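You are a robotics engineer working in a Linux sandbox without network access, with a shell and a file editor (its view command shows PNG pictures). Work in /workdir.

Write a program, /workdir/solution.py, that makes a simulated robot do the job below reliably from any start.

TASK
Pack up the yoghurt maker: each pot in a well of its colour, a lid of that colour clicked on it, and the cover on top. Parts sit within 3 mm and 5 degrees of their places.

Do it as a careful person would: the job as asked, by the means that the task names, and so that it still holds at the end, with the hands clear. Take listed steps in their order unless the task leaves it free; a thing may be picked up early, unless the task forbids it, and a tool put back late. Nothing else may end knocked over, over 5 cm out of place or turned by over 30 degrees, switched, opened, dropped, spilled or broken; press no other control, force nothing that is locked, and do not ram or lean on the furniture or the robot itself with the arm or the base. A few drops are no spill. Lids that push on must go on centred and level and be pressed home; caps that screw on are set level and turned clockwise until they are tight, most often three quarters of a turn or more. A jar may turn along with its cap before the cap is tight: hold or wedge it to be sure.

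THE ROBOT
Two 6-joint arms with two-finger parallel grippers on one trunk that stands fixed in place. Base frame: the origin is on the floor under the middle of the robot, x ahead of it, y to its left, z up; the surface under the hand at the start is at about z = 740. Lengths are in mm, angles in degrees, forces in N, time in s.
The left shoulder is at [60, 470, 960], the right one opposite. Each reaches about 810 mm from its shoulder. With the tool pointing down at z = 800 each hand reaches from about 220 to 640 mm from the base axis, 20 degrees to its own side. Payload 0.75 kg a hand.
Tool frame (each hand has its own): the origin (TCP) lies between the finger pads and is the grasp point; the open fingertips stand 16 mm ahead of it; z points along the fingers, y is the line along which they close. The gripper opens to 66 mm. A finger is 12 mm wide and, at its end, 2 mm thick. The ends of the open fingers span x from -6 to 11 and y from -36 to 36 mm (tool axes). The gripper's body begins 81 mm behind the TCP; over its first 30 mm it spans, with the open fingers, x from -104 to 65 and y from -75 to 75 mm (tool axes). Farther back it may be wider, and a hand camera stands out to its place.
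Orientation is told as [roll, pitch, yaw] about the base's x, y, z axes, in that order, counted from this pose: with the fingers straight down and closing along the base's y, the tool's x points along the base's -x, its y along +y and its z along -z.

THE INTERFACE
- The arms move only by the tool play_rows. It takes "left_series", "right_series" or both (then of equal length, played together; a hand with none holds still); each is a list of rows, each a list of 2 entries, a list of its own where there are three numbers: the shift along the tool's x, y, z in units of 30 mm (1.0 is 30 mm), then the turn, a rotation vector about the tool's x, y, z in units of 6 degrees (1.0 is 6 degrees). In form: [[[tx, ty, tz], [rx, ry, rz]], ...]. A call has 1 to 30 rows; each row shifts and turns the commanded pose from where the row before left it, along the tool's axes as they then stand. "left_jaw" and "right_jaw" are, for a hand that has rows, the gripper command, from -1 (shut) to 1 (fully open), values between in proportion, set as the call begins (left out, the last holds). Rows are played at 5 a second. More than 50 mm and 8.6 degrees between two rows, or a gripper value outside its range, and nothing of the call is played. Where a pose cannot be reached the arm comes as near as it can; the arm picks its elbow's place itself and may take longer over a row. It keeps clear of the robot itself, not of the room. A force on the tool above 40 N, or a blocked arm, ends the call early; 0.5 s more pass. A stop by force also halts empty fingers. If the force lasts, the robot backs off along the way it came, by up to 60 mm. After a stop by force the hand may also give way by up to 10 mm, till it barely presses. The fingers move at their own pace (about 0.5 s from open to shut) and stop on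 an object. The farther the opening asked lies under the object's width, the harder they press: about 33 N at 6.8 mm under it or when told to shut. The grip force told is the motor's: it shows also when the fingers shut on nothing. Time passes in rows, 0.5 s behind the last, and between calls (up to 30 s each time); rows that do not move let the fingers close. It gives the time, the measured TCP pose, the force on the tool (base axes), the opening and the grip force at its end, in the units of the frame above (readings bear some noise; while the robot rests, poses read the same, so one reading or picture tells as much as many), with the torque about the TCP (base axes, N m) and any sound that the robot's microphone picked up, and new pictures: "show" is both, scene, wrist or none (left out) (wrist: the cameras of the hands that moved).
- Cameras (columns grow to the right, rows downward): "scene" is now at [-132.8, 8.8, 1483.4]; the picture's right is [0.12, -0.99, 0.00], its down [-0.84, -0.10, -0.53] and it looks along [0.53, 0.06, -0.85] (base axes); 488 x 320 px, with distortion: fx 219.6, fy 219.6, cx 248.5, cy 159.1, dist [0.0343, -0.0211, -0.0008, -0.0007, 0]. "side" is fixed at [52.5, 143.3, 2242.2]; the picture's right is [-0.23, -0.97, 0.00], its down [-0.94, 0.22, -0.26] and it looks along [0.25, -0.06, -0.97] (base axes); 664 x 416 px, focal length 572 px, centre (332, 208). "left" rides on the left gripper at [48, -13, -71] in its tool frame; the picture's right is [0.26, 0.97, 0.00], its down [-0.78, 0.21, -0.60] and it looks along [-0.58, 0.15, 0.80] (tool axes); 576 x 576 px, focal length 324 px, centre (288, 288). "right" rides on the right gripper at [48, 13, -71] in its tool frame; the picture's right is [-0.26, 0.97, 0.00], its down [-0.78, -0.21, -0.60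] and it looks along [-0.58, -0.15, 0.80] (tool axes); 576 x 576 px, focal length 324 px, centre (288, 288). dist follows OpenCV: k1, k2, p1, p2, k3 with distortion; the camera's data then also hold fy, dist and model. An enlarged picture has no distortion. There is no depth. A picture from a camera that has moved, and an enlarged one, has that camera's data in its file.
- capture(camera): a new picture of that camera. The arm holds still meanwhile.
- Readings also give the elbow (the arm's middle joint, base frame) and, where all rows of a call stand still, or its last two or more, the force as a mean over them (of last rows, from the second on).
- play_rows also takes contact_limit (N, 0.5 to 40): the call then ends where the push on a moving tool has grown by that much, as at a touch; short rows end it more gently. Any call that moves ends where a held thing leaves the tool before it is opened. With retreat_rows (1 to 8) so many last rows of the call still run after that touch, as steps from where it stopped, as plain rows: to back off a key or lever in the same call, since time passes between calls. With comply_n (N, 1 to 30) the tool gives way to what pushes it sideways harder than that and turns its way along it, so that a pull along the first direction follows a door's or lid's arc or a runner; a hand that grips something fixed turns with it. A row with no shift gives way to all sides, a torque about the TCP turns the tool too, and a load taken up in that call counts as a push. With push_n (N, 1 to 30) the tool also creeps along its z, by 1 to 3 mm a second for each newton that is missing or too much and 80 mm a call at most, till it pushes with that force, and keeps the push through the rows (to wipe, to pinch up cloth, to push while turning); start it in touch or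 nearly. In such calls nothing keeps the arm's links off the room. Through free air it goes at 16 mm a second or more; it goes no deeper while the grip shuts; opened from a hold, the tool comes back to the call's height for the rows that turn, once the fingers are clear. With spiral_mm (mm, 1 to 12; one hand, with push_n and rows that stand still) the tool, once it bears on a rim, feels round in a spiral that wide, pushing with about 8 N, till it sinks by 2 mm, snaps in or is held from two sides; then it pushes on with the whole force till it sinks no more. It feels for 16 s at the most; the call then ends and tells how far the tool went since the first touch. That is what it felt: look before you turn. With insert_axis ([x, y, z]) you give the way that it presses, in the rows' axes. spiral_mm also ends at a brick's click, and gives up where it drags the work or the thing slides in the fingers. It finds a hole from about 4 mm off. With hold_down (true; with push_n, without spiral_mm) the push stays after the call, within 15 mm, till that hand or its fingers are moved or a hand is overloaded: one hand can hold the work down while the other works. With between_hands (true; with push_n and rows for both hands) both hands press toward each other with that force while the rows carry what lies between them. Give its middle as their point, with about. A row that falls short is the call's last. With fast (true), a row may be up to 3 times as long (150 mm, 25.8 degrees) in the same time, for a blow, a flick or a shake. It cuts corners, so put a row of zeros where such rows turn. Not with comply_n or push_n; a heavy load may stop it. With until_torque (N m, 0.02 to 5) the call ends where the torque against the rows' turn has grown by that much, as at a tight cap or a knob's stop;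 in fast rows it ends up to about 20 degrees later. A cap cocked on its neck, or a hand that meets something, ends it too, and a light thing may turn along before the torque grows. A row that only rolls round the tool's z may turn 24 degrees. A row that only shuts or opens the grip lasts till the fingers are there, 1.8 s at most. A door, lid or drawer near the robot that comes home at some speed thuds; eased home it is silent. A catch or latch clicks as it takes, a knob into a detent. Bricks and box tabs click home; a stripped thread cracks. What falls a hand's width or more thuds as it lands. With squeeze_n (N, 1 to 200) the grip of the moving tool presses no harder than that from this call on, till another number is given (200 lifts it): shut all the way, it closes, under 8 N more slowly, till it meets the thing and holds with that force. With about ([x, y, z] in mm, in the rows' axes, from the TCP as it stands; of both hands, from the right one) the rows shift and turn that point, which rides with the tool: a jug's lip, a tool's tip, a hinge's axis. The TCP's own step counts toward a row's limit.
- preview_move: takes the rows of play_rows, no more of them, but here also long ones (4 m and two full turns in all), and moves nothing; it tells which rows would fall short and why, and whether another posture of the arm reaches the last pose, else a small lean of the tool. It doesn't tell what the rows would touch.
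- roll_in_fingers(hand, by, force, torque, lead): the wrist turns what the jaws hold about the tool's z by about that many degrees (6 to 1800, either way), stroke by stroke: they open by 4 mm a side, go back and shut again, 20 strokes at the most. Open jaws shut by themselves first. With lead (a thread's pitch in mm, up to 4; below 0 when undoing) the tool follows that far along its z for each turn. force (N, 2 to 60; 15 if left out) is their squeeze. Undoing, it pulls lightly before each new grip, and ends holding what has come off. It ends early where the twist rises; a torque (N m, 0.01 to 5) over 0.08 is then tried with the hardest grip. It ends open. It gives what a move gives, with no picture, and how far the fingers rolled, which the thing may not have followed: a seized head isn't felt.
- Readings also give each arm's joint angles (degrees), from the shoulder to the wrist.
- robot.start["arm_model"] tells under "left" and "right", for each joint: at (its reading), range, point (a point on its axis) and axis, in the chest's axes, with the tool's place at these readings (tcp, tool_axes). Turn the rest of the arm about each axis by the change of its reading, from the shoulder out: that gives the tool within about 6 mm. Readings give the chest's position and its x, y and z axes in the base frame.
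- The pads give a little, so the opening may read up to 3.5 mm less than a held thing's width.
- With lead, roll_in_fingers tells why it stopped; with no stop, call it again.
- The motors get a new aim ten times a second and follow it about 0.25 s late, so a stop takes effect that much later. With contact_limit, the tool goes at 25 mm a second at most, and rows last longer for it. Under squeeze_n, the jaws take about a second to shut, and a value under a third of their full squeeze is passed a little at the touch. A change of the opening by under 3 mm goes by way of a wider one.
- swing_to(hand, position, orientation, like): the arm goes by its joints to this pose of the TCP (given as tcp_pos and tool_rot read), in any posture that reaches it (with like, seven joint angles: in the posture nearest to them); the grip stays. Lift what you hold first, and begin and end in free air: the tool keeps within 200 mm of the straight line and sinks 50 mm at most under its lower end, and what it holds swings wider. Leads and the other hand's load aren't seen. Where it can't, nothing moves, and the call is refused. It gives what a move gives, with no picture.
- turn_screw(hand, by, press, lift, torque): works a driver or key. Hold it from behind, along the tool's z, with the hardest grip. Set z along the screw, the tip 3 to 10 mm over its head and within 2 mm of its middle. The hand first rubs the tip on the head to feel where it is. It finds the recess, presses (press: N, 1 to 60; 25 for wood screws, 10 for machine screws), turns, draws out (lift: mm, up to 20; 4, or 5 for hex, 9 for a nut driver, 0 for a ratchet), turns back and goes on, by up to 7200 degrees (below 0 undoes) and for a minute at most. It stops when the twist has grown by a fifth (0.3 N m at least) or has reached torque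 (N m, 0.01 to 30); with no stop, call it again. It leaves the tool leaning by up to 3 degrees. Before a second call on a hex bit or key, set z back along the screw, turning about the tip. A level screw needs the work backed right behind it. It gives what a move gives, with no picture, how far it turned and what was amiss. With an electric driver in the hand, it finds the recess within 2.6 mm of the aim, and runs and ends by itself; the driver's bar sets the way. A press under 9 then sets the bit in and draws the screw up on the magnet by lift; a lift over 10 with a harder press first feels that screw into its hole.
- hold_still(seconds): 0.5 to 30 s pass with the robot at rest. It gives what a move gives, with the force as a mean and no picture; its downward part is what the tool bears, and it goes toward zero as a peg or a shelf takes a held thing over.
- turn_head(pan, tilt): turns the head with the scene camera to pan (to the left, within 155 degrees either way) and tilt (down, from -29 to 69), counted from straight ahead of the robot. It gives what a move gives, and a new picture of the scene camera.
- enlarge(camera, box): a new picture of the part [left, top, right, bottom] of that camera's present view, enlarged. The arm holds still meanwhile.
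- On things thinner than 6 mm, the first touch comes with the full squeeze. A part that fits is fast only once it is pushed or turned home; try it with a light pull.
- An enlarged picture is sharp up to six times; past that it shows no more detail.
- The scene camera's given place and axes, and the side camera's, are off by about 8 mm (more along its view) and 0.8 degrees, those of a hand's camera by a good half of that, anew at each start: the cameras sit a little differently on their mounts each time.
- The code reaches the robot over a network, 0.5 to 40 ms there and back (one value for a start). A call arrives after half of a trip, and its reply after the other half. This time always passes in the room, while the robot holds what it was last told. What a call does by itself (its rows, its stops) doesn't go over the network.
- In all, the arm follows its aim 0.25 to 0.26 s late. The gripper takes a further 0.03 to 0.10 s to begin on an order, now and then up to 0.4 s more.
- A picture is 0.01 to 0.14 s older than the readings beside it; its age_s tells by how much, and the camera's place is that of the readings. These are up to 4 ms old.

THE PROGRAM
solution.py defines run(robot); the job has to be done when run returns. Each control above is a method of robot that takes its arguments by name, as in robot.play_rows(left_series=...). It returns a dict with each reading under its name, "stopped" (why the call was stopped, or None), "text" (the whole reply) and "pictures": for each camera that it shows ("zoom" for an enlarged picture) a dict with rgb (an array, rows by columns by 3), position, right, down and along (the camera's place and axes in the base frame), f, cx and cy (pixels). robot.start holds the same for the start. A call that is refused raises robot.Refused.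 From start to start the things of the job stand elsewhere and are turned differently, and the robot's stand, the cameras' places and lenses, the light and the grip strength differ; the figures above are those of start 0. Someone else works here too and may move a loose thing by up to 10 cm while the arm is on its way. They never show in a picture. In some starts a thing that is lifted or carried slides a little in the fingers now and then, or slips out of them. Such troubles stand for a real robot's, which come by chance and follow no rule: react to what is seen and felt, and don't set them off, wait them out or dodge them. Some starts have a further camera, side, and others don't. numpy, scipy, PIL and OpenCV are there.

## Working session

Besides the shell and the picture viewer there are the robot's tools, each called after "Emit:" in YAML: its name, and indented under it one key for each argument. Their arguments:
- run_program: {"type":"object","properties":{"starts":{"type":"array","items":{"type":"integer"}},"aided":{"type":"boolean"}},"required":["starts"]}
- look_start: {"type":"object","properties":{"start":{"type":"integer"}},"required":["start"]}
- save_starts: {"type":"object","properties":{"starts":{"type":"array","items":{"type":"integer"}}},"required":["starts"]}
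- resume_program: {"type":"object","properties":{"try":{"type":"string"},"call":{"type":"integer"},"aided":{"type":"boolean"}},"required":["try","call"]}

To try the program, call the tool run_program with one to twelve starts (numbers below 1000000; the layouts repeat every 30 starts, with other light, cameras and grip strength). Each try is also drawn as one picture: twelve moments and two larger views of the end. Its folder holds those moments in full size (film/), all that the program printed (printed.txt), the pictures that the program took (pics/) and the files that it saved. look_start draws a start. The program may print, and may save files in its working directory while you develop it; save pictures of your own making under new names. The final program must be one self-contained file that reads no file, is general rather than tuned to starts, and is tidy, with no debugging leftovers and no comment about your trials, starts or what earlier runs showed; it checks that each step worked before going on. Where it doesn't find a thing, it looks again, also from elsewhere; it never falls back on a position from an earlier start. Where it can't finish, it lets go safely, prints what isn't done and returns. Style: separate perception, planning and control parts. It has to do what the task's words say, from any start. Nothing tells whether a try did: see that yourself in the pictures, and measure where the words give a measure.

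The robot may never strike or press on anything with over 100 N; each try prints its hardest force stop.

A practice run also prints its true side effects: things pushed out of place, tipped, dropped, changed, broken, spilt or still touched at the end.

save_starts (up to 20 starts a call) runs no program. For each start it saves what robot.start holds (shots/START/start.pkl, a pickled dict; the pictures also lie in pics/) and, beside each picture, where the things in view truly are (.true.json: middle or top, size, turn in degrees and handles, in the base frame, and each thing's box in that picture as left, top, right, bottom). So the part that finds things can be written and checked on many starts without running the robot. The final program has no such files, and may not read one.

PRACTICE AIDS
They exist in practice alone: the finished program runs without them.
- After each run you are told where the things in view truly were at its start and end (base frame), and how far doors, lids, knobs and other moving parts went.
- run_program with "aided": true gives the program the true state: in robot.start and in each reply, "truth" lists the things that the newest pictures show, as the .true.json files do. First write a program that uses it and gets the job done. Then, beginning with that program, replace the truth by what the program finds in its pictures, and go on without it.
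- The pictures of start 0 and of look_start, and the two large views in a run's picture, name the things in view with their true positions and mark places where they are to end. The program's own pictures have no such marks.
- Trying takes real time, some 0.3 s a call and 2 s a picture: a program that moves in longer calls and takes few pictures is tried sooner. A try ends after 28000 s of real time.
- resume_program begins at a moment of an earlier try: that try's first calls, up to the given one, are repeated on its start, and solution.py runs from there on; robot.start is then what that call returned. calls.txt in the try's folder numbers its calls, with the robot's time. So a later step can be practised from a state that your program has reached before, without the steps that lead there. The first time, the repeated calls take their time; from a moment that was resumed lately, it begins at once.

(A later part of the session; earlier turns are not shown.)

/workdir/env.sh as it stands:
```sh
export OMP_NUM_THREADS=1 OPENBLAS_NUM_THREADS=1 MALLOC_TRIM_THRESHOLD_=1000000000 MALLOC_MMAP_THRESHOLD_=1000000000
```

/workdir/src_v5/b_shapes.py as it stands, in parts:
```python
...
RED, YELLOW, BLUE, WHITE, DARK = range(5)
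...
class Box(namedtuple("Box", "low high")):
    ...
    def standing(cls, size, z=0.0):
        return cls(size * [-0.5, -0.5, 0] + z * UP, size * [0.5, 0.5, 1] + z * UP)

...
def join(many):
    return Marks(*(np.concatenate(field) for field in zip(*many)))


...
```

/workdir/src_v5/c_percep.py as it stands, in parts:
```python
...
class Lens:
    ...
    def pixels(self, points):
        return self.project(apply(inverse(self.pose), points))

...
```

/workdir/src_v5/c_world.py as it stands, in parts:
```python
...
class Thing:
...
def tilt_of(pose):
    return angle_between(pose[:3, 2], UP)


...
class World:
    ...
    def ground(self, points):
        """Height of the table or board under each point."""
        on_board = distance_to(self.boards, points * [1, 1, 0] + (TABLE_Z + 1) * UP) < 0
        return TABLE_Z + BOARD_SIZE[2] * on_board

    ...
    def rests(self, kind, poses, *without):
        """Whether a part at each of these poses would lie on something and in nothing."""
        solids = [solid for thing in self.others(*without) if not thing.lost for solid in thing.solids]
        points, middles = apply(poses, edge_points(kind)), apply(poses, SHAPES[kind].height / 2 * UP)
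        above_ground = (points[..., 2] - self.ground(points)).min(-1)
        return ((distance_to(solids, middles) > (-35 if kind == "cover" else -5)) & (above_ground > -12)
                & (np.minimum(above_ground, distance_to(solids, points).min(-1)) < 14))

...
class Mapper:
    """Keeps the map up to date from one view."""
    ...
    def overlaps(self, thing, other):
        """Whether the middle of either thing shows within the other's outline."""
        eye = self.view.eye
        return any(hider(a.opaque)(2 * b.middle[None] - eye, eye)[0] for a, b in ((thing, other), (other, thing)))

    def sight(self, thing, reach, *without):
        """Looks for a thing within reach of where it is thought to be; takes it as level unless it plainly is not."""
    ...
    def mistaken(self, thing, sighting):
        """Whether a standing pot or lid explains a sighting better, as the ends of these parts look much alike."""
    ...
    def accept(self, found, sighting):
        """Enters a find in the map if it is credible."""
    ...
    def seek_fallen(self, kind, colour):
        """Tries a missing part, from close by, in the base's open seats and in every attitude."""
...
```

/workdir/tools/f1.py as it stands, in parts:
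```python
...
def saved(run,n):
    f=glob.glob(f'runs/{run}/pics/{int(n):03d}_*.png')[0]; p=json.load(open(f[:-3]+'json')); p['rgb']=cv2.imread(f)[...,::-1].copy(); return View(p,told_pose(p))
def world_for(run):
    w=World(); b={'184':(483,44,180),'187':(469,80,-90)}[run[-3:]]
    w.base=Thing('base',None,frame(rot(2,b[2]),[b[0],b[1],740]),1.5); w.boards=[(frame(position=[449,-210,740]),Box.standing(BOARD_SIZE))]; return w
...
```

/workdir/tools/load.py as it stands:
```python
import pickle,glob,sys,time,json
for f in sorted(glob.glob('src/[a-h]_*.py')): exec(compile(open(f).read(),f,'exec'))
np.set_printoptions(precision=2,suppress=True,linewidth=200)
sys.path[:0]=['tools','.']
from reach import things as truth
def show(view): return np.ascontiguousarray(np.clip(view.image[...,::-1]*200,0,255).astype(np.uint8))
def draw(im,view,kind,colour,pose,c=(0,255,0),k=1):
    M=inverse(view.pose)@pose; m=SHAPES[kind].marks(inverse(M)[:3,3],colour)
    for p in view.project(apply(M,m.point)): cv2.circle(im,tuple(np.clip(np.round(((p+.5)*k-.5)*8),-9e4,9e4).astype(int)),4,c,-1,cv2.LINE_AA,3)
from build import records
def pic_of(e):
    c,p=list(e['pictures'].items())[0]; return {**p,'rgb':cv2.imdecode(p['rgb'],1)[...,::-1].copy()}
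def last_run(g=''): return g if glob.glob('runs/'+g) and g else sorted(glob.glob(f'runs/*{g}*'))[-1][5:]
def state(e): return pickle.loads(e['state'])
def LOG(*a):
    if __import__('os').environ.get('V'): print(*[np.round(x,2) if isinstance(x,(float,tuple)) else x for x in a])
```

```bash
cd /workdir && cat src/d_plan.py
```

```text
# ======================================================================================
# Planning
# ======================================================================================

REACH = 601.0  # of the wrist from the shoulder
LIMIT_MARGIN = np.array([7, -0.6, 5, 45, 5, 15])
SAFE_Z = 865.0  # the empty hand travels above this
MOST_OVERHANG = 90.0
BODY_MARGIN = 8.0  # the shape of the gripper's body is known less well than that of its fingers
CLEAR_OF = {"pot": 40.0, "lid": 28.0, "cover": 32.0}  # the rise that takes the fingertips clear of a part
PITCHES = np.r_[-90, -75, -62, -55:-39:5, -30, -20, -10, 0, 7, 15:45:5, 45:68:2.5, 71, 75, 90]
TURNS = {"pot": np.arange(0, 360, 10), "lid": np.arange(0, 360, 10), "cover": np.array([0, 180])}
WIDTH = {"pot": 2 * POT_RADIUS, "lid": 2 * LID_RADIUS, "cover": HANDLE_SIZE[1]}
GRASP_GAP = {"pot": OPEN_GAP, "lid": OPEN_GAP, "cover": 36.0}
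RELEASE_GAP = {"pot": 61.0, "lid": 62.0, "cover": 30.0}
IMPOSSIBLE, RELAY_COST, MISHAP_COST = 1e3, 5.0, 1.5

# The arm takes a thing with this grip (the tool's pose in the thing's frame) and sets it down: on a
# free spot if one is given, else in its seat at this well.
Move = namedtuple("Move", "cost arm thing grip spot well", defaults=[None] * 5)
NO_MOVE = Move(IMPOSSIBLE)


def cheapest(moves):
    return min([NO_MOVE, *moves], key=lambda move: move.cost)


def grips(arm, kind, pose):
    """Tool poses in the frame of a part at this pose, by pitch and by turn about the part's axis."""
    rotation = rot(1, -PITCHES) @ FINGERS_DOWN
    tips = np.array(finger_section(0, 0)) * [1, 0, 1] - GRIP_POINT
    dip = -(rotation @ tips.T)[:, 2].min(1)
    height = {"pot": np.full(len(dip), 52.0), "lid": dip + 2.2, "cover": dip + COVER_SIZE[2] + 2.5}[kind]
    tools = frame(rotation, height[:, None] * UP - rotation @ GRIP_POINT)
    if kind != "cover":
        tools = np.vstack([tools, overturned(kind) @ tools])
    return turns(arm, kind, pose) @ tools[:, None]


def turns(arm, kind, pose):
    """The turns that leave a part's shape as it is; a round part's begin straight away from the shoulder."""
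    away = (pose[:3, 3] - arm.kinematics.shoulder) * [1, 1, 0] if abs(pose[2, 2]) > 0.7 else UP
    return frame(rot(2, TURNS[kind] + (kind != "cover") * heading_of(away @ pose[:3, :3])))


def nearest_turn(kind, pose, like):
    """The pose turned about its axis, as far as the part's shape allows, to be most like another."""
    turn = heading_of((inverse(pose) @ like)[:3, 0])
    return pose @ frame(rot(2, 180 * np.round(turn / 180) if kind == "cover" else turn))


def regripped(thing, planned, grip):
    """The same grip on a thing whose pose has been measured anew."""
    return inverse(thing.pose) @ nearest_turn(thing.kind, thing.pose, planned) @ grip


def withdrawn(tools, distance):
    """Tool poses moved up, square to the fingers' closing line, so that these slide off what is between them."""
    closing = tools[..., :3, 1]
    return shifted(tools, distance * unit(UP - closing * closing[..., 2:]))


def lean_cost(lean, seating):
    """A part goes into the base best from a hand that stands upright."""
    scale, limit = (22, 41) if seating else (64, 76)
    return (lean / scale) ** 2 + IMPOSSIBLE * (lean > limit)


def least_lean(arm, points):
    """About how far the hand must lean out to reach these points of the table."""
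    span = norm(points[..., :2] - arm.kinematics.shoulder[:2])
    return np.degrees(np.arcsin(np.clip((span - 582) / 208, 0, 1)))


def joint_strain(arm, tools):
    """How awkward each series of close tool poses is for the arm."""
    joints, wrist = arm.kinematics.inverse(tools) - arm.offsets, arm.kinematics.wrist(tools)
    low, high = arm.kinematics.limits.T
    possible = ((joints > low + LIMIT_MARGIN) & (joints < high - LIMIT_MARGIN)).all(-1)
    possible &= (abs(joints[..., 0]) < 110) & (joints[..., 4] > 5)
    possible &= (norm(wrist) < REACH) & (norm(wrist[..., :2]) > 150)
    strain = ((joints[..., 3] / 60) ** 2 + (joints[..., 5] / 110) ** 2 + np.exp((norm(wrist) - 594) / 6)
              + np.maximum(25 - joints[..., 4], 0) / 10 + np.maximum(joints[..., [1, 2]] - [66, 150], 0).sum(-1) / 2)
    smooth = np.ptp(joints[..., [3, 5]], axis=-2).max(-1) < 50
    return np.where(possible.all(-1) & smooth, strain.max(-1), IMPOSSIBLE)


def stations(tools):
    """The poses on the way down to each of these."""
    return np.stack([withdrawn(tools, distance) for distance in (0, 14, 35, 70)], axis=-3)


def posture_cost(arm, tools, seating):
    lean = np.degrees(np.arccos(np.clip(-tools[..., 2, 2], -1, 1)))
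    return (joint_strain(arm, stations(tools)) + lean_cost(lean, seating)
            + IMPOSSIBLE * (abs(tools[..., 2, 1]) > 0.6))


def clearance(solids, points, ceiling):
    """How far the points are from the solids; those above the ceiling count as clear."""
    room, low = np.full(points.shape[:-1], 50.0), points[..., 2] < ceiling
    room[low] = distance_to(solids, points[low])
    return room


def within_reach(kinematics, tools):
    """The tool poses, drawn in toward the shoulder as far as the arm needs."""
    wrist = kinematics.wrist(tools)
    excess = np.maximum(norm(wrist[..., :2]) - np.sqrt(np.maximum(REACH ** 2 - wrist[..., 2] ** 2, 0)), 0)
    return shifted(tools, -excess[..., None] * unit(wrist * [1, 1, 0]))


def swept(kinematics, start, end, anchor, places):
    """Tool poses that take a point of the tool along these places, the wrist turning evenly from start to end.

    Where the way makes the forearm steeper, the hand bows with it, so that the wrist never straightens and flips.
    """
    even = np.linspace(kinematics.inverse(start), kinematics.inverse(end), len(places))
    tools, outward = kinematics.forward(even), rot(2, kinematics.bearing(places))
    attitude = rot(2, -kinematics.bearing(apply(tools, anchor))) @ tools[:, :3, :3]
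    unbowed = frame(outward @ attitude, places - outward @ attitude @ anchor)
    steeper = (kinematics.inverse(unbowed) - even)[:, 1:3].sum(1)
    spare = np.maximum(even[:, 4] * np.cos(np.radians(even[:, 3])) - 14, 0)
    rotation = outward @ rot(1, np.maximum(steeper - spare, 0)) @ attitude
    return frame(rotation, places - rotation @ anchor)


def legs_by(kinematics, start, across, end):
    """The joint paths up from a pose, along a series of poses, and down to a pose."""
    across = within_reach(kinematics, across)
    up, down = (frame(pose[:3, :3], np.linspace(pose[:3, 3], top[:3, 3], 10))
                for pose, top in ((start, across[0]), (end, across[-1])))
    joints = np.unwrap(kinematics.inverse(np.vstack([up, across, down[::-1]])), period=360, axis=0)
    return np.split(joints, [len(up), -len(down)])


def flight(arm, tool):
    """The way of the empty hand: up, straight across above everything, and down to the tool pose."""
    kinematics, wrist = arm.kinematics, -arm.kinematics.hand * UP
    across = swept(kinematics, arm.tool, tool, wrist, np.linspace(apply(arm.tool, wrist), apply(tool, wrist), 25))
    lift = np.maximum(SAFE_Z - apply(across, hand_points(arm.gap))[..., 2].min(1), 0)
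    return legs_by(kinematics, arm.tool, shifted(across, lift[:, None] * UP), tool)


def parked(kinematics):
    """High above the shoulder, where the hand is out of the other's way and hides nothing."""
    return frame(rot(1, -25) @ FINGERS_DOWN, kinematics.shoulder + [300, 0, 215])


class Planner:
    """Chooses arms, grips, places and ways that keep the hand clear of what the map holds."""

    def __init__(self, world, arms):
        self.world, self.arms = world, arms
        self.mishaps = {arm: [] for arm in arms}  # the tool's poses when steps failed

    def wariness(self, arm, tools):
        """The cost of tool poses much like those in which a step has failed before."""
        changes = (inverse(failed) @ tools for failed in self.mishaps[arm])
        return sum(MISHAP_COST * (norm(change[:, :3, 3]) < 70) * (norm(change[:, :3, :3] - np.eye(3)).max(1) < 0.25)
                   for change in changes)

    def edge_cost(self, points):
        """The cost of the hand's points sticking out over the table's edges, or over the robot's own stand."""
        overhang = self.world.overhang(points).max(-1)
        fouls = ((points[..., 0] < STAND_FRONT) & (points[..., 2] < STAND_TOP + 20)).any(-1)
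        return (np.maximum(overhang - 20, 0) / 35) ** 2 + IMPOSSIBLE * ((overhang > MOST_OVERHANG) | fouls)

    def strain(self, arm, thing, pose, grip, gap, seating=False):
        """The cost of coming down to a thing at this pose with each grip, the fingers this far apart."""
        tools = pose @ grip
        cost = posture_cost(arm, tools, seating) + self.wariness(arm, tools)
        possible = cost < IMPOSSIBLE
        if possible.any():
            hand = hand_points(gap)
            points = apply(stations(tools[possible]), hand)
            near = [solid for solid in self.world.solids(thing) if distance_to([solid], pose[:3, 3]) < 230]
            room = clearance(near, points, SAFE_Z).min(1)
            leeway = (room - BODY_MARGIN * (hand[:, 2] < -40)).min(1)
            floor = min(TABLE_Z, apply(pose, edge_points(thing.kind))[:, 2].min())
            height = (points[:, 0, :, 2] - floor - (hand[:, 2] < -20) * (BOARD_SIZE[2] + 5)).min(1)
            boards = clearance(self.world.boards, points[:, 0], TABLE_Z + BOARD_SIZE[2] - 2).min(1)
            cost[possible] += (IMPOSSIBLE * ((room.min(1) < 1.5) | (height < 0)) + self.edge_cost(points[:, 0])
                               + 6 * np.exp(-np.maximum(leeway, -6) / 4) + 5 * np.exp(-boards / 5))
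        return cost

    def transfer(self, thing, start, goal, seating):
        """The best way for either arm to take a thing from start to goal."""
        options = []
        for arm in self.arms:
            taking, putting = (grips(arm, thing.kind, pose) for pose in (start, goal))
            least = posture_cost(arm, start @ taking, False).min(1) + posture_cost(arm, goal @ putting, seating).min(1)
            options += zip(least, [arm] * len(least), taking, putting)
        best = NO_MOVE
        for least, arm, taking, putting in sorted(options, key=lambda option: option[0]):
            if least >= best.cost:
                break
            cost = (self.strain(arm, thing, start, taking, GRASP_GAP[thing.kind])
                    + self.strain(arm, thing, goal, putting, RELEASE_GAP[thing.kind], seating).min())
            best = cheapest([best, Move(cost.min(), arm, thing, taking[cost.argmin()])])
        return best

    def relay(self, thing, spot, goal, seating):
        """The move to a spot from which the thing can be taken on to a goal, at the cost of both."""
        onward = self.transfer(thing, spot, goal, seating).cost + RELAY_COST
        first = self.transfer(thing, thing.pose, spot, False) if onward < IMPOSSIBLE else NO_MOVE
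        return first._replace(cost=first.cost + onward, spot=spot)

    def packing(self, thing, well):
        """The next move that brings a thing to its seat: straight there, by a relay, or turning it up by halves."""
        seat = self.world.seat(thing.kind, well)
        best = self.transfer(thing, thing.pose, seat, True)._replace(well=well)
        for tried, spot in enumerate(self.spots(thing, seat)):
            if best.cost < RELAY_COST + (2 if tried < 3 else 10):
                return best
            best = cheapest([best, self.relay(thing, spot, seat, True)])
        if best.cost >= IMPOSSIBLE and thing.fallen and thing.kind != "cover":
            return self.turning(thing, seat)
        return best

    def turning(self, thing, seat):
        """The move that lays an overturned part on its side, or else takes it as it lies to a roomier spot."""
        kind, best, spots = thing.kind, NO_MOVE, list(self.spots(thing, seat))
        for tried, spot in enumerate(spots):
            if tried < 3 or best.cost >= IMPOSSIBLE:
                sides = (resting(kind, rot(2, yaw) @ rot(1, 90), spot[:3, 3]) for yaw in range(0, 360, 45))
                best = cheapest([best, *(self.relay(thing, side, spot, False) for side in sides)])
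        if best.cost < IMPOSSIBLE:
            return best
        goals = (resting(kind, thing.pose[:3, :3], spot[:3, 3])
                 for spot in spots if norm(spot[:3, 3] - thing.middle) > 80)
        return cheapest(self.transfer(thing, thing.pose, goal, False)._replace(spot=goal) for goal in goals)

    def spots(self, thing, seat):
        """Free, flat places between a thing and its seat, well in from the table's edges; the best first."""
        world, radius = self.world, norm(edge_points(thing.kind)[:, :2]).max()
        places = grid(np.arange(260, world.base.pose[0, 3] + 101, 10), np.arange(*WORK_AREA[:, 1], 10), [TABLE_Z])
        places = places[beyond(world.table, places) < 20 - radius]
        ground = world.ground(places[:, None] + spokes(12) * 42)
        places[:, 2] = ground[:, 0]
        room = distance_to(world.solids(thing), places + 5 * UP) - radius
        cost = (4 * np.exp(-np.maximum(room, 0) / 20) + 4 * np.exp(beyond(world.table, places) / 50)
                + IMPOSSIBLE * ((np.ptp(ground, axis=1) > 0) | (room < 18)))
        for end, seating, weight in ((thing.middle, False, 2), (seat[:3, 3], True, 1)):
            leans = np.array([np.maximum(least_lean(arm, places), least_lean(arm, end)) for arm in self.arms])
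            cost += norm(places - end) / 500 + weight * lean_cost(np.minimum(leans, 75), seating).min(0)
        for _ in range(12):
            if len(cost) and cost.min() < IMPOSSIBLE:
                place = places[cost.argmin()]
                cost = cost + IMPOSSIBLE * (norm(places - place) < 45)
                yield frame(rot(2, heading_of(thing.pose[:3, 0])), place)

    def next_move(self):
        """Deals first with what lies astray on the base, then fills the wells that are hardest to reach."""
        world, kind = self.world, self.world.stage()
        loose = [thing for thing in world.things if thing.kind == kind and not (thing.packed or thing.lost)]
        wells = sorted(world.open_wells(kind), key=lambda well: -min(
            norm(world.seat(kind, well)[:3, 3] - arm.kinematics.shoulder) for arm in self.arms))
        strays = [thing for thing in loose if world.on_base(thing)]
        for things in (strays, loose):
            for well in wells:
                room = apply(world.seat(kind, well), edge_points(kind))
                in_the_way = {stray for stray in strays if distance_to(stray.solids, room).min() <= 0}
                move = cheapest(self.packing(thing, well) for thing in things
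                                if (well is None or thing.colour == WELL_COLOURS[well]) and in_the_way <= {thing})
                if move.cost < IMPOSSIBLE:
                    return move
        return NO_MOVE

    def setting_down(self, arm, goal):
        """The goal, turned about its axis as best suits the grip that the arm has; None if no turn does."""
        turned = turns(arm, arm.load.kind, goal)
        cost = self.strain(arm, arm.load, goal, turned @ arm.grip, RELEASE_GAP[arm.load.kind])
        return goal @ turned[cost.argmin()] if cost.min() < IMPOSSIBLE else None

    def lookout(self, arm, tool):
        """A pose back from this one, with much the same turn, from which the camera sees between the fingers."""
        leans, backs = grid(np.arange(-45, 46, 7.5), [0, 65, 110, 170]).T
        shares = np.array([0, 0.3, 0.6, 1])[:, None]
        tools = tool @ frame(rot(1, shares * leans)) @ frame(position=-(shares * backs)[..., None] * UP)
        points = apply(tools, hand_points(OPEN_GAP))
        room = np.minimum(clearance(self.world.solids(), points, SAFE_Z), points[..., 2] - TABLE_Z).min(-1)
        cost = (joint_strain(arm, np.swapaxes(tools, 0, 1)) + self.edge_cost(points[-1])
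                + (leans / 20) ** 2 + abs(backs - 65) / 20 + 3 * (1 + tools[-1, :, 2, 2])
                + IMPOSSIBLE * (room.min(0) < np.minimum(room[0], 8) - 1))
        return tools[-1, cost.argmin()] if cost.min() < IMPOSSIBLE else tool

    def viewpoint(self, arm, target, distance, pitch, turn):
        """A tool pose from which the hand's camera sees the target, leaning out or standing back as need be."""
        for extra in range(0, 70, 10):
            rotation = rot(2, arm.kinematics.bearing(target)) @ rot(1, -pitch - extra) @ FINGERS_DOWN @ rot(2, turn)
            sights = np.arange(distance, distance + 300, 20)[:, None] * unit(np.array([0, -0.15, 1]))
            tools = frame(rotation, target - apply(arm.mount, sights) @ rotation.T)
            points = apply(tools, hand_points(OPEN_GAP))
            good = ((joint_strain(arm, tools[:, None]) < IMPOSSIBLE) & (points[..., 2].min(1) > SAFE_Z)
                    & (self.world.overhang(points).max(1) < MOST_OVERHANG - 30))
            if good.any():
                return tools[good][0]
        return None

    def lane(self, arm, start, end, radius):
        """The way across the table for a load's middle: round things rather than over them, away from the edges."""
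        world = self.world
        nodes = np.vstack([start[:2], end[:2], grid(*(np.arange(low, high, 12) for low, high in WORK_AREA.T))])
        span, outside = norm(nodes - arm.kinematics.shoulder[:2]), beyond(world.table, nodes)
        height = world.relief(nodes, radius + 18, arm.load) - TABLE_Z
        cost = (1 + height / 12 + 8 * np.exp(np.minimum(outside, 60) / 30)
                + 50 * ((span > max(*span[:2], 560) + 5) | (span < min(*span[:2], 330) - 5)))
        a, b = KDTree(nodes).query_pairs(28, output_type="ndarray").T
        graph = csr_matrix(((norm(nodes[a] - nodes[b]) + 0.1) * (cost[a] + cost[b]), (a, b)), (len(nodes),) * 2)
        onward, way = dijkstra(graph, directed=False, indices=1, return_predecessors=True)[1], [0]
        while way[-1] != 1:
            way.append(onward[way[-1]])
        run = np.r_[0, np.cumsum(norm(np.diff(nodes[way], axis=0)) + 1e-3)]
        places = resampled(nodes[way], run, np.linspace(0, run[-1], 16 + int(run[-1] / 8)))
        chord = np.linspace(start, end, len(places))
        bulge = np.pad(places - chord[:, :2], ((10, 10), (0, 0)), "reflect", reflect_type="odd")
        return chord + np.insert(gaussian_filter1d(bulge, 2.0, axis=0)[10:-10], 2, 0, axis=1)

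    def carriage(self, arm, tool):
        """The way of a loaded hand to a tool pose, no higher than the things below call for."""
        kind, load = arm.load.kind, inverse(arm.grip)
        body, anchor = apply(load, edge_points(kind)), apply(load, SHAPES[kind].height / 2 * UP)
        places = self.lane(arm, apply(arm.tool, anchor), apply(tool, anchor), norm(edge_points(kind)[:, :2]).max())
        across = within_reach(arm.kinematics, swept(arm.kinematics, arm.tool, tool, anchor, places))
        places = apply(across, anchor)
        points = apply(across, np.vstack([body, hand_points(arm.gap)]))
        relief = self.world.relief(points, 9, arm.load)
        needed = places[:, 2] + (relief + np.where(relief > TABLE_Z + 30, 24, 16) - points[..., 2]).max(1)
        needed[[0, -1]] = np.maximum(needed, places[:, 2])[[0, -1]]
        run = np.r_[0, np.cumsum(norm(np.diff(places[:, :2], axis=0)) + 1)]
        heights = (needed - 1.2 * abs(run[:, None] - run)).max(1)
        return legs_by(arm.kinematics, arm.tool, shifted(across, (heights - places[:, 2])[:, None] * UP), tool)
```

```bash
cd /workdir && cat src/b_shapes.py src/c_percep.py
```

```text
# ======================================================================================
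# Shapes. Each part's frame stands in the middle of its underside, z up.
# ======================================================================================

COLOURS = ("red", "yellow", "blue")
RED, YELLOW, BLUE, WHITE, DARK = range(5)
TABLE_Z = 740.0
STAND_FRONT, STAND_TOP = 198.0, 850.0  # the robot's own stand, with a margin

POT_RADIUS, POT_HEIGHT, POT_SHOULDER = 27.0, 69.0, 60.0
NECK_RADIUS, MOUTH_RADIUS, NECK_CHAMFER = 24.2, 20.5, 1.2
LID_RADIUS, LID_HEIGHT, LID_ROUNDING = 28.5, 14.5, 0.8
LID_SEAT_Z = 60.5
BASE_SIZE = np.array([244.0, 186.0, 54.0])
DECK_Z, RING_Z, WELL_FLOOR_Z, SLEEVE_Z = 45.7, 47.3, 21.5, 20.0
RIM_HEIGHT = BASE_SIZE[2] - DECK_Z
RING_RADIUS, WELL_RADIUS = 33.0, 28.45
WELLS = np.array([[70.0, 39, 0], [0, 39, 0], [-70, 39, 0], [70, -39, 0], [0, -39, 0], [-70, -39, 0]])
WELL_COLOURS = (YELLOW, RED, BLUE, BLUE, YELLOW, RED)
COVER_SIZE = np.array([234.0, 176.0, 64.2])
HANDLE_SIZE, HANDLE_ROUNDING = np.array([49.7, 13.8, 19.8]), 2.9
GRAZING = 0.15  # a face that is turned less than this toward the eye shows no colour of its own
BOARD_SIZE = np.array([290.0, 290.0, 8.0])
OPEN_GAP, FINGERTIP_Z = 66.0, 16.08
GRIP_POINT = np.array([2.5, 0, 8])  # the middle of the pads, in the tool frame


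class Cylinder(namedtuple("Cylinder", "radius bottom top")):
    def distance(self, points):
        return distance_outside(np.stack([norm(points[..., :2]) - self.radius,
                                          np.maximum(self.bottom - points[..., 2], points[..., 2] - self.top)], -1))

    def hides(self, points, eye, margin):
        ray = points - eye
        rise = np.where(abs(ray[:, 2]) < 1e-6, 1e-6, ray[:, 2])
        enter, leave = np.sort([(self.bottom - margin - eye[2]) / rise, (self.top + margin - eye[2]) / rise], axis=0)
        enter, leave = np.maximum(enter, 0), np.minimum(leave, 1)
        nearest = np.clip(-(ray[:, :2] @ eye[:2]) / ((ray[:, :2] ** 2).sum(1) + 1e-9), enter, leave)
        return (enter < leave) & (norm(eye[:2] + ray[:, :2] * nearest[:, None]) < self.radius + margin)

    def edge_points(self):
        return np.vstack([spokes(16) * self.radius + z * UP for z in (self.bottom, self.top)])


class Box(namedtuple("Box", "low high")):
    @classmethod
    def standing(cls, size, z=0.0):
        return cls(size * [-0.5, -0.5, 0] + z * UP, size * [0.5, 0.5, 1] + z * UP)

    def distance(self, points):
        return distance_outside(np.maximum(self.low - points, points - self.high))

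    def hides(self, points, eye, margin):
        ray = points - eye
        ray = np.where(abs(ray) < 1e-6, 1e-6, ray)
        enter, leave = np.sort([(self.low - margin - eye) / ray, (self.high + margin - eye) / ray], axis=0)
        return np.maximum(enter.max(1), 0) < np.minimum(leave.min(1), 1)

    def edge_points(self):
        points = grid(*np.linspace(self.low, self.high, 9).T)
        return points[((points == self.low) | (points == self.high)).sum(1) > 1]


def distance_outside(excess):
    return norm(np.maximum(excess, 0)) + np.minimum(excess.max(-1), 0)


def finger_section(gap, back):
    """Lowest and highest corner of a finger's cross-section, this far back from its tip."""
    taper = min(back, 60)
    return (np.array([-1.3 - 0.343 * taper, gap / 2, FINGERTIP_Z - back]),
            np.array([7.9 + 0.171 * taper, gap / 2 + 2.8 + 0.522 * taper, FINGERTIP_Z - back]))


def hand_points(gap):
    """Points on the fingers, the gripper's body and its camera, in the tool frame."""
    sections = (finger_section(gap, back) for back in (0, 6, 12, 19, 27, 38, 55, 75))
    finger = np.vstack([grid(np.linspace(low[0], high[0], 3), [low[1], high[1]], [low[2]]) for low, high in sections])
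    body = [grid([-30, 0, 30], np.linspace(-75, 75, 7), [-81]), grid([-104, -80, -55], [-40, -20, 0, 20, 40], [-81]),
            grid([-104, 65], [-32, 0, 32], [-81, -115]), grid([40, 62], [-25, 0, 25], [-66]),
            grid([-45, 45], [-40, 0, 40], [-150, -200])]
    return np.vstack([finger, finger * [1, -1, 1], *body])


def finger_boxes(gap):
    boxes = []
    for front, back in ((0, 12), (12, 27), (27, 50), (50, 95)):
        low, high = finger_section(gap, back)
        high[2] = FINGERTIP_Z - front
        boxes += [Box(low, high), Box(np.array([low[0], -high[1], low[2]]), np.array([high[0], -low[1], high[2]]))]
    return boxes


# Points on edges between one of a part's colours and something else: where each lies, the way the
# edge runs, the way that leads out of the colour, the colour, and how far the edge is trusted.
Marks = namedtuple("Marks", "point along out colour trust")


def join(many):
    return Marks(*(np.concatenate(field) for field in zip(*many)))


def choose(marks, which):
    return Marks(*(field[which] for field in marks))


def reverse(marks):
    return marks._replace(out=-marks.out)


def line_marks(points, along, out, colour):
    ones = np.ones((len(points), 1))
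    return Marks(points, ones * along, ones * out, np.full(len(points), colour), ones[:, 0])


def circle_marks(radius, z, colour, count=72):
    radial = spokes(count)
    return line_marks(radial * radius + z * UP, np.cross(UP, radial), radial, colour)


def outline_marks(profile, eye, colour):
    """Outline of a convex turned solid; the profile lists (radius, z) from the bottom up."""
    profile = np.array(profile, float)
    step = np.diff(profile, axis=0)
    normals = np.vstack([[0, -1], unit(step[:, ::-1] * [1, -1]), [0, 1]])
    found = []
    for k, (radius, z) in enumerate(profile):
        ring = circle_marks(radius, z, colour)
        below, above = (ring.out * n[0] + n[1] * UP for n in normals[k:k + 2])
        sight = eye - ring.point
        on_outline = ((below * sight).sum(1) > 0) != ((above * sight).sum(1) > 0)
        found.append(choose(ring._replace(out=below + above), on_outline))
        if k < len(step) and step[k, 0] == 0 and norm(eye[:2]) > radius:
            heights = np.arange(z + 1, z + step[k, 1], 2.5)[:, None]
            for side in (-1, 1):
                out = rot(2, heading_of(eye) + side * np.degrees(np.arccos(radius / norm(eye[:2]))))[:, 0]
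                found.append(line_marks(out * radius + heights * UP, UP, out, colour))
    return join(found)


def radius_at(z, eye, points):
    """How far from the axis the lines of sight through these points cross the height z."""
    drop = points[:, 2:] - eye[2]
    return norm((eye + (points - eye) * (z - eye[2]) / np.where(abs(drop) < 1e-6, 1e-6, drop))[:, :2])


def hole_marks(radius, bottom, top, eye, colour):
    """Outline of what shows through a round hole."""
    rims = [(circle_marks(radius, z, colour), other) for z, other in ((top, bottom), (bottom, top))]
    return join([choose(rim, radius_at(other, eye, rim.point) < radius - 0.3) for rim, other in rims])


def pot_marks(eye, colour):
    """The glossy wall mirrors its surroundings near its outline, so the neck's edges count for more.

    Seen from low down, the shoulder only mirrors the neck, and the whole mouth is in shade.
    """
    elevation = unit(eye - POT_HEIGHT * UP)[2]
    body = outline_marks([(POT_RADIUS - 1.5, 0), (POT_RADIUS, 1.5), (POT_RADIUS, POT_SHOULDER)], eye, colour)
    body = choose(body, ~Cylinder(NECK_RADIUS, POT_SHOULDER + 1, POT_HEIGHT - 1).hides(body.point, eye, 1))
    body = body._replace(trust=np.where(body.point[:, 2] < POT_SHOULDER, 0.03 if elevation > 0.3 else 0.3, 1.0))
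    if elevation < 0.12:
        rim = circle_marks(POT_RADIUS, POT_SHOULDER, colour)
        facing = ((rim.out * (eye - rim.point)).sum(1) > 5) & (eye[2] > POT_SHOULDER)
        return join([body, choose(rim._replace(out=0 * rim.out + UP), facing)])
    neck = outline_marks([(NECK_RADIUS, POT_SHOULDER), (NECK_RADIUS, POT_HEIGHT - NECK_CHAMFER),
                          (NECK_RADIUS - NECK_CHAMFER, POT_HEIGHT)], eye, colour)
    neck = choose(neck, radius_at(POT_SHOULDER, eye, neck.point) < POT_RADIUS - 1)
    if elevation > 0.3:
        mouth = hole_marks(MOUTH_RADIUS, POT_SHOULDER, POT_HEIGHT, eye, WHITE)
    else:
        neck, mouth = neck._replace(trust=0.2 * neck.trust), circle_marks(MOUTH_RADIUS, POT_HEIGHT, WHITE)
    return join([body, reverse(neck), reverse(mouth)])


def lid_marks(eye, colour):
    arc = np.radians([0, 30, 60, 90])
    corner = np.c_[LID_RADIUS - LID_ROUNDING * (1 - np.cos(arc)), LID_HEIGHT - LID_ROUNDING * (1 - np.sin(arc))]
    return outline_marks([(LID_RADIUS, 0), *corner], eye, colour)


def base_marks(eye, _):
    found = []
    for well, colour in zip(WELLS, WELL_COLOURS):
        ring = join([outline_marks([(RING_RADIUS, DECK_Z), (RING_RADIUS, RING_Z)], eye - well, colour),
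                     reverse(hole_marks(WELL_RADIUS, SLEEVE_Z, RING_Z, eye - well, colour))])
        found.append(ring._replace(point=ring.point + well))
    return join(found)


def cover_marks(eye, colour):
    """Outline of the cover's handle, a box with rounded edges, less the faces that only mirror their surroundings."""
    middle = (COVER_SIZE[2] + HANDLE_SIZE[2] / 2) * UP
    half, axes, found = HANDLE_SIZE / 2 - HANDLE_ROUNDING, np.eye(3), []
    for k in range(3):
        run = np.linspace(-half[k], half[k], int(half[k]) + 6)[:, None] * axes[k]
        for a, b in ((s * axes[k - 1], t * axes[k - 2]) for s in (-1, 1) for t in (-1, 1)):
            core = middle + (a + b) * half
            hidden, shown = sorted((a, b), key=lambda face: unit(eye - middle) @ face)
            least, most = (unit(eye - middle - face * HANDLE_SIZE / 2) @ face for face in (hidden, shown))
            if least < GRAZING < most:
                out = unit(np.cross(axes[k], eye - core))
                out = out * np.sign(out @ hidden)
                marks = line_marks(core + run + out * HANDLE_ROUNDING, axes[k], out, colour)
                trust = np.clip(min(most - GRAZING, GRAZING - least) / 0.2, 0.1, 1)
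                found.append(marks._replace(trust=marks.trust * trust))
    return join(found)


def finger_marks(_, colour):
    """The outline of the open fingers as the hand's camera sees it, in the tool frame."""
    half, back, found = OPEN_GAP / 2, np.linspace(2, 32, 30)[:, None], []
    for mirror in ([1, 1, 1], [1, -1, 1]):
        for start, along, run, out in (([7.91, half + 2.8], [0.171, 0.522, -1], back, [0, 1, 1]),
                                       ([-1.26, half - 0.22], [-0.343, 0.09, -1], back, [-1, -1, 0]),
                                       ([0.5, half], [1, 0, 0], back[::2] / 6, [0, -1, 1])):
            points = np.r_[start, FINGERTIP_Z] + run * along
            found.append(line_marks(points * mirror, np.multiply(along, mirror), np.multiply(out, mirror), colour))
    return join(found)


Shape = namedtuple("Shape", "marks height solids")
SHAPES = {
    "pot": Shape(pot_marks, POT_HEIGHT,
                 [Cylinder(POT_RADIUS, 0, POT_SHOULDER), Cylinder(NECK_RADIUS, POT_SHOULDER, POT_HEIGHT)]),
    "lid": Shape(lid_marks, LID_HEIGHT, [Cylinder(LID_RADIUS, 0, LID_HEIGHT)]),
    "base": Shape(base_marks, RING_Z, [Box.standing(BASE_SIZE)]),
    "cover": Shape(cover_marks, COVER_SIZE[2] + HANDLE_SIZE[2],
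                   [Box.standing(COVER_SIZE), Box.standing(HANDLE_SIZE, COVER_SIZE[2])]),
    "fingers": Shape(finger_marks, 0, []),
}


# ======================================================================================
# Perception: pictures, and parts fitted to their edges
# ======================================================================================

HUES = np.array([[0.62, -0.21], [0.48, 0.115], [-0.52, 0.02]])
WORK_AREA = np.array([[210.0, -700], [820, 1000]])
OVERHEAD_MM = 1.25


class Sighting(namedtuple("Sighting", "pose weight shown support")):
    """A fitted pose, its weight matrix, the share of the edges open to view, and the share of these found."""

    @property
    def merit(self):
        return self.support * self.shown ** 0.3


def sample(image, pixels):
    flat = pixels.reshape(-1, pixels.shape[-2], 2).astype(np.float32)
    values = cv2.remap(image, flat, None, cv2.INTER_LINEAR, borderMode=cv2.BORDER_REPLICATE)
    return values.reshape(pixels.shape[:-1] + image.shape[2:])


def chroma(rgb, floor):
    total = rgb.sum(-1) + floor
    return (rgb[..., 0] - rgb[..., 2]) / total, (rgb[..., 1] - (rgb[..., 0] + rgb[..., 2]) / 2) / total


def falling(lines):
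    return (lines[:, 4:-12] - lines[:, 12:-4] + lines[:, 6:-10] - lines[:, 10:-6]) / 2


def told_pose(picture):
    axes = np.array([picture["right"], picture["down"], picture["along"]]).T
    return frame(Rotation.from_matrix(axes).as_matrix(), picture["position"])


class Lens:
    """A pinhole camera at a pose."""

    def __init__(self, picture, pose):
        self.pose, self.focal = pose, picture["f"]
        self.centre = np.array([picture["cx"], picture["cy"]]) - 0.5
        self.size = np.array(picture["rgb"].shape[1::-1])

    @property
    def eye(self):
        return self.pose[:3, 3]

    @property
    def matrix(self):
        """Takes directions in the world to homogeneous pixels."""
        return np.c_[np.eye(3, 2) * self.focal, np.r_[self.centre, 1]] @ self.pose[:3, :3].T

    def project(self, points):
        """Pixels of points given in the camera's frame."""
        return points[..., :2] / np.maximum(points[..., 2:], 1e-3) * self.focal + self.centre

    def pixels(self, points):
        return self.project(apply(inverse(self.pose), points))

    def at_height(self, pixels, z):
        ray = np.insert((pixels - self.centre) / self.focal, 2, 1, axis=-1) @ self.pose[:3, :3].T
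        return self.eye + ray * (z - self.eye[2]) / np.minimum(ray[..., 2:], -1e-3)

    def holds(self, pixels, margin=4):
        return ((pixels > margin) & (pixels < self.size - 1 - margin)).all(-1)

    def normals(self, pose, marks):
        """Pixels of the marks of a part at this pose in the camera's frame, and the way out of each edge."""
        pixels = self.project(apply(pose, marks.point))
        along, out = (self.project(apply(pose, marks.point + 0.1 * way)) - pixels for way in (marks.along, marks.out))
        normal = unit(along[:, ::-1] * [1, -1])
        return pixels, normal * np.sign((normal * out).sum(1))[:, None]


class View(Lens):
    """A white-balanced picture with a map of how strongly each colour shows."""

    def __init__(self, picture, pose):
        super().__init__(picture, pose)
        rgb = picture["rgb"].astype(np.float32)
        self._develop(rgb / self._white(rgb))

    def with_image(self, image):
        view = copy(self)
        view._develop(image)
        return view

    def _develop(self, image):
        self.image, smooth = image, cv2.GaussianBlur(image, (0, 0), 0.7)
        warm, green = chroma(smooth, 0.12)
        self.maps = []
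        for hue in HUES:
            way = unit(hue).astype(np.float32)
            along, across = warm * way[0] + green * way[1], abs(green * way[0] - warm * way[1])
            strength = np.clip((along / float(norm(hue)) - 0.15) / 0.5, 0, 1)
            self.maps.append(strength * np.clip((0.3 * along + 0.02 - across) / 0.04, 0, 1))
        palest, brightest = smooth.min(2), smooth.max(2)
        self.maps.append(np.log(palest + 0.04) / 1.8)
        self.maps.append(np.clip((0.45 - brightest) / 0.3, 0, 1))
        self.green = (green > 0.05) & (abs(warm) < 0.15) & (brightest > 0.2)

    @staticmethod
    def _white(rgb):
        pixels = rgb[::3, ::3].reshape(-1, 3)
        warm, green = chroma(pixels, 1)
        grey = pixels[(abs(warm - 0.03) < 0.2) & (abs(green) < 0.035) & (pixels.sum(1) > 90)]
        if len(grey) < 0.01 * len(pixels):
            return np.float32(np.percentile(pixels, 95) + 1)
        return np.median(grey[grey.sum(1) >= np.median(grey.sum(1))], axis=0)

    def edges(self, kind, pixels, normals, colours, reach):
        """Seeks along each normal where its colour ends; gives the places and which were found.

        Gloss washes colours out, so it also counts where something paler begins, or where glare ends.
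        """
        steps = np.arange(-reach - 4, reach + 4.01, 0.5)
        lines = pixels[:, None] + normals[:, None] * steps[:, None]
        level = np.zeros(lines.shape[:2], np.float32)
        for colour in np.unique(colours):
            level[colours == colour] = sample(self.maps[colour], lines[colours == colour])
        fall = falling(level)
        if kind in ("pot", "lid"):
            paling = -falling(sample(self.maps[WHITE], lines)) * (colours != WHITE)[:, None]
            fall = np.maximum(fall, 0.45 * np.tanh(paling / 0.1))
        if kind in ("lid", "cover"):
            dimming = falling(sample(self.image, lines)).max(2) * (sample(self.maps[DARK], lines[:, 14:-2]) < 0.5)
            fall = np.maximum(fall, 0.45 * np.tanh(dimming / 0.3))
        best = np.argmax(fall * np.exp(-0.5 * (steps[8:-8] / (1.2 * reach)) ** 2), axis=1)
        offset, span = steps[8:-8][best], np.arange(-2.5, 2.51, 0.5)
        for _ in range(2):
            rgb = sample(self.image, pixels[:, None] + normals[:, None] * (offset[:, None] + span)[..., None])
            inside, outside = rgb[:, :2].mean(1, keepdims=True), rgb[:, -2:].mean(1, keepdims=True)
            contrast = inside - outside
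            share = np.clip(((rgb - outside) * contrast).sum(2) / ((contrast ** 2).sum(2) + 1e-6), 0, 1)
            offset = offset + np.clip((share[:, 1:] + share[:, :-1]).sum(1) / 4 - 2.5, -1.5, 1.5)
        found = pixels + normals * offset[:, None]
        return found, (fall[np.arange(len(best)), best] > 0.33) & self.holds(found)


def overhead(pictures, pose):
    """Joins pictures taken from one pose into a view of the work area that looks straight down."""
    eye = pose[:3, 3]
    width, height = (np.ptp(WORK_AREA, axis=0)[::-1] / OVERHEAD_MM + 120).astype(int)
    centre = np.array([width, height]) / 2 - (eye[:2] - WORK_AREA.mean(0))[::-1] / OVERHEAD_MM
    total = np.full((height, width, 4), 1e-6, np.float32)
    joined = {"rgb": total, "f": (eye[2] - TABLE_Z) / OVERHEAD_MM, "cx": centre[0], "cy": centre[1]}
    down = Lens(joined, frame([[0, -1, 0], [-1, 0, 0], [0, 0, -1]], eye))
    for picture in pictures:
        lens = Lens(picture, pose @ inverse(told_pose(pictures[0])) @ told_pose(picture))
        across, along = (np.clip(np.minimum(np.arange(n), np.arange(n)[::-1]), 0, 20) for n in lens.size)
        weighted = np.float32(np.insert(picture["rgb"], 3, 1, axis=2) * np.minimum.outer(along, across)[..., None])
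        total += cv2.warpPerspective(weighted, down.matrix @ inverse(lens.matrix), (width, height))
    return View({**joined, "rgb": total[..., :3] / (total[..., 3:] + 1e-3)}, down.pose)


def marks_in_view(lens, kind, colour, pose, hidden):
    """The marks that a camera can see of a part at this pose in its frame, and the trust in all of them."""
    marks = SHAPES[kind].marks(inverse(pose)[:3, 3], colour)
    points = apply(pose, marks.point)
    shows = lens.holds(lens.project(points)) & (points[:, 2] > 20)
    if hidden and shows.any():
        shows &= ~hidden(apply(lens.pose, points), lens.eye)
    return choose(marks, shows), marks.trust.sum()


def fit(view, kind, colour, guess, spread, reach, hidden=None):
    """Fits a part's edges to a view, from a guessed pose in the world.

    spread is the guess's uncertainty as a twist about the part's top, reach how far to seek (mm),
    and hidden(points, eye) tells which points of the world other things hide.
    """
    height = SHAPES[kind].height
    start = pose = inverse(view.pose) @ guess
    about_top = np.eye(6)
    about_top[3, 1], about_top[4, 0] = np.radians([height, -height])
    prior = about_top.T @ np.diag(1 / np.asarray(spread, float) ** 2) @ about_top
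    scale = view.focal / max(apply(pose, height * UP)[2], 40)
    reach, last = max(reach * scale, 4), False
    while not last:
        last, reach = reach <= 3, max(round(reach), 3)
        marks, whole = marks_in_view(view, kind, colour, pose, hidden)
        if len(marks.point) < 12:
            return Sighting(guess, None, 0, 0)
        pixels, normals = view.normals(pose, marks)
        edges, found = view.edges(kind, pixels, normals, marks.colour, reach)
        beside = np.where(found[:, None], edges, pixels) + np.where(marks.colour == WHITE, -2, 4)[:, None] * normals
        clear = sample(view.maps[DARK], beside) < 0.85
        shown = marks.trust[clear].sum()
        points, trust, edges, normals = (field[found & clear] for field in (marks.point, marks.trust, edges, normals))
        if len(points) < 12:
            return Sighting(guess, None, shown / whole, 0)
        noise = np.hypot(0.3, 0.1 * scale) * np.sqrt(max(1, len(points) / 25))
        for _ in range(5):
            seen = apply(pose, points)
            miss = ((view.project(seen) - edges) * normals).sum(1)
            slope = np.c_[normals, -(normals * seen[:, :2]).sum(1) / seen[:, 2]] * view.focal / seen[:, 2:]
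            slope = slope @ pose[:3, :3]
            jacobian = np.c_[np.radians(np.cross(points, slope)), slope]
            share = trust / (1 + (miss / (reach / 4)) ** 2) ** 2 / (noise * reach / 3) ** 2
            weight = jacobian.T @ (jacobian * share[:, None])
            pull = jacobian.T @ (miss * share) + prior @ pose_to_twist(inverse(start) @ pose)
            pose = pose @ twist_to_pose(-np.linalg.solve(weight + prior, pull))
        reach *= 0.62
    matched = trust[abs(miss) < max(1.0, 0.5 * scale)].sum()
    if colour in (RED, YELLOW, BLUE):
        within = pixels + np.linspace(0.1, 0.9, 5)[:, None, None] * (pixels.mean(0) - pixels)
        matched *= min(sample(view.maps[colour], within).mean() / 0.2, 1)
    return Sighting(view.pose @ pose, weight, shown / whole, matched / shown)


def match(view, kind, colour, guess, reach, hidden=None):
    """Slides a guessed pose across the line of sight, by up to reach; gives the best score and its pose."""
    pose = inverse(view.pose) @ guess
    depth = apply(pose, SHAPES[kind].height * UP)[2]
    marks, _ = marks_in_view(view, kind, colour, pose, hidden)
    if depth < 30 or len(marks.point) < 12:
        return 0, guess
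    marks = choose(marks, slice(None, None, 1 + len(marks.point) // 120))
    pixels, normals = view.normals(pose, marks)
    scale, trust = view.focal / depth, np.maximum(marks.trust, 0.5)
    band = max(1.5, 1.3 * scale)
    steps = np.arange(-reach * scale, reach * scale + band / 2, band * 0.7)
    shifts = grid(steps, steps)[:, None]
    score = -0.03 * (norm(shifts[:, 0]) / (reach * scale)) ** 2
    for colour in np.unique(marks.colour):
        some = marks.colour == colour
        places = shifts + pixels[some]
        inside, outside = (sample(view.maps[colour], places + way * band * normals[some]) for way in (-1, 1))
        score += (np.clip(inside - outside, -1, 1) * view.holds(places, 0)) @ trust[some] / (trust.sum() + 10)
    return score.max(), shifted(guess, view.pose[:3, :3] @ np.r_[shifts[score.argmax(), 0] / scale, 0])


def align(view, kind, colour, guess, reach, hidden=None):
    return match(view, kind, colour, guess, reach, hidden)[1]


def shortlist(view, kind, colour, guesses, reach, count, hidden=None):
    """The guesses that match best, aligned."""
    matches = [match(view, kind, colour, guess, reach, hidden) for guess in guesses]
    return [pose for _, pose in sorted(matches, key=lambda found: -found[0])[:count]]


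def find_fingers(views, tool):
    """Fits the open fingers to the latest of their camera's views.

    A finger's face may gleam in any one picture, but the fingers keep their place while all else changes,
    so each pixel is taken from where it is darkest, or second darkest.
    """
    images = np.sort([view.image for view in views], axis=0)[:2]
    guesses = [shifted(tool, depth * views[-1].pose[:3, 2]) for depth in range(-18, 19, 6)]
    return max((fit(view, "fingers", DARK, align(view, "fingers", DARK, guess, 14), [0.5] * 3 + [6] * 3, 3)
                for view in map(views[-1].with_image, images) for guess in guesses), key=lambda found: found.merit)


def find_base(view, hidden=None):
    """Searches an overhead view for the pattern of coloured rings."""
    step, z = 3.0, TABLE_Z + RING_Z
    xs, ys = (np.arange(low, high, step) for low, high in WORK_AREA.T)
    pixels = view.pixels(grid(xs, ys, [z])).reshape(len(xs), len(ys), 2)
    radius = norm(grid(range(-14, 15), range(-14, 15))).reshape(29, 29) * step
    ring, around = abs(radius - 30) < 3.5, abs(radius - 38.5) < 3
    kernel = (ring / ring.sum() - around / around.sum()).astype(np.float32)
    rings = [np.pad(cv2.filter2D(sample(tint, pixels), -1, kernel), 30) for tint in view.maps[:3]]
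    best = (0, 0, 0)
    for yaw in range(0, 360, 3):
        starts = np.round(WELLS @ rot(2, yaw).T / step).astype(int) + 30
        score = sum(rings[colour][i:i + len(xs), j:j + len(ys)] for (i, j, _), colour in zip(starts, WELL_COLOURS))
        best = max(best, (score.max(), score.argmax(), yaw))
    guess = frame(rot(2, best[2]), [xs[best[1] // len(ys)], ys[best[1] % len(ys)], TABLE_Z])
    return fit(view, "base", None, guess, [0.5, 0.5, 5, 8, 8, 3], 6, hidden)


def find_boards(view):
    """The green boards in an overhead view, each as a pose and a box."""
    mask = cv2.morphologyEx(view.green.astype(np.uint8), cv2.MORPH_OPEN, np.ones((5, 5)))
    mask = cv2.morphologyEx(mask, cv2.MORPH_CLOSE, np.ones((21, 21)))
    boards = []
    for contour in cv2.findContours(mask, cv2.RETR_EXTERNAL, cv2.CHAIN_APPROX_SIMPLE)[0]:
        if cv2.contourArea(contour) * OVERHEAD_MM ** 2 > 0.15 * BOARD_SIZE[:2].prod():
            points = view.at_height(contour[:, 0], TABLE_Z + BOARD_SIZE[2])
            middle, size, yaw = cv2.minAreaRect(points[:, :2].astype(np.float32))
            boards.append((frame(rot(2, yaw), [*middle, TABLE_Z]), Box.standing(np.r_[size, BOARD_SIZE[2]])))
    return boards
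```

```bash
cd /workdir && . ./env.sh && cat > tools/f2.py <<'EOF'
"""f2.py run n...: why accept() refuses"""
import sys
exec(open('tools/f1.py').read().split("if __name__")[0])
run=sys.argv[1]
for n in sys.argv[2:]:
    v=saved(run,n); w=world_for(run); m=Mapper(w,v,.004)
    A=m.accept; out=[]
    def acc(found,s):
        found.pose=s.pose
        riv=[]
        seen=Thing('pot',BLUE,s.pose,0)
        for kind in ('lid','pot'):
            r=m.standing(kind,BLUE,v.pixels(seen.middle)); s2=m.sight(r,45,found); r.pose=s2.pose
            riv.append('%s sh%.2f su%.2f t%.0f ov%d re%d'%(kind,s2.shown,s2.support,tilt_of(r.pose),m.overlaps(seen,r),w.rests(kind,r.pose,found)))
        pts=found.points
        out.append('   su %.2f rests %d low %.1f mistaken %d | %s'%(s.support,w.rests('pot',s.pose),(pts[:,2]-w.ground(pts)).min(),m.mistaken(found,s),' | '.join(riv)))
        return A(found,s)
    m.accept=acc
    m.seek_fallen('pot',BLUE)
    print(n,'ACC' if w.things else 'no'); print('\n'.join(out[:2]))
EOF
python tools/f2.py 041_start184 257 270 273 280
```

```text
257 no

270 no

273 no

280 no
```

```bash
cd /workdir && cat runs/041_start184/printed.txt | head -30; ls runs/041_start184 runs/041_start184/film; sed -n 195,235p runs/041_start184/calls.txt | cut -c1-220
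```

```text
Setback: the right arm was stopped: stopped in row 11 (right hand): the held thing left the tool; the commanded pose is now the measured one.
Setback: no pot is in sight and in reach.
Setback: no pot is in sight and in reach.
Setback: the blue pot is not where it was.
Setback: no pot is in sight and in reach.
Setback: no pot is in sight and in reach.
Setback: no pot is in sight and in reach.
Setback: no pot is in sight and in reach.
Not done: blue pot, yellow lid, red lid, blue lid, blue lid, yellow lid, red lid, cover.
runs/041_start184:
calls.txt
film
film.png
pics
printed.txt
solution.py

runs/041_start184/film:
00_0s.png
01_41s.png
02_119s.png
03_187s.png
04_300s.png
05_471s.png
06_725s.png
07_915s.png
08_1128s.png
09_1390s.png
10_1645s.png
11_1919s.png
195 395.4 s play_rows
196 397.6 s play_rows
197 399.3 s play_rows
198 401.6 s play_rows
199 403.4 s play_rows
200 404.9 s play_rows
201 406.6 s play_rows
202 407.3 s play_rows
203 412.3 s play_rows
204 415.3 s play_rows
205 416.0 s play_rows
206 417.6 s play_rows
207 419.4 s play_rows
208 420.1 s play_rows
209 421.3 s play_rows
210 423.0 s play_rows
211 424.5 s play_rows
212 427.3 s play_rows
213 428.6 s play_rows
214 431.0 s play_rows
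215 432.7 s play_rows
216 434.6 s play_rows
217 437.5 s play_rows
218 438.2 s play_rows
219 454.6 s play_rows
220 455.3 s play_rows
221 471.0 s play_rows
222 472.0 s turn_head
223 472.1 s enlarge
224 472.1 s enlarge
225 472.1 s enlarge
226 472.1 s enlarge
227 472.1 s enlarge
228 472.1 s enlarge
229 477.6 s play_rows
230 478.3 s play_rows
231 490.6 s play_rows
232 491.3 s play_rows
233 509.4 s play_rows
234 510.1 s play_rows
235 519.6 s play_rows
```

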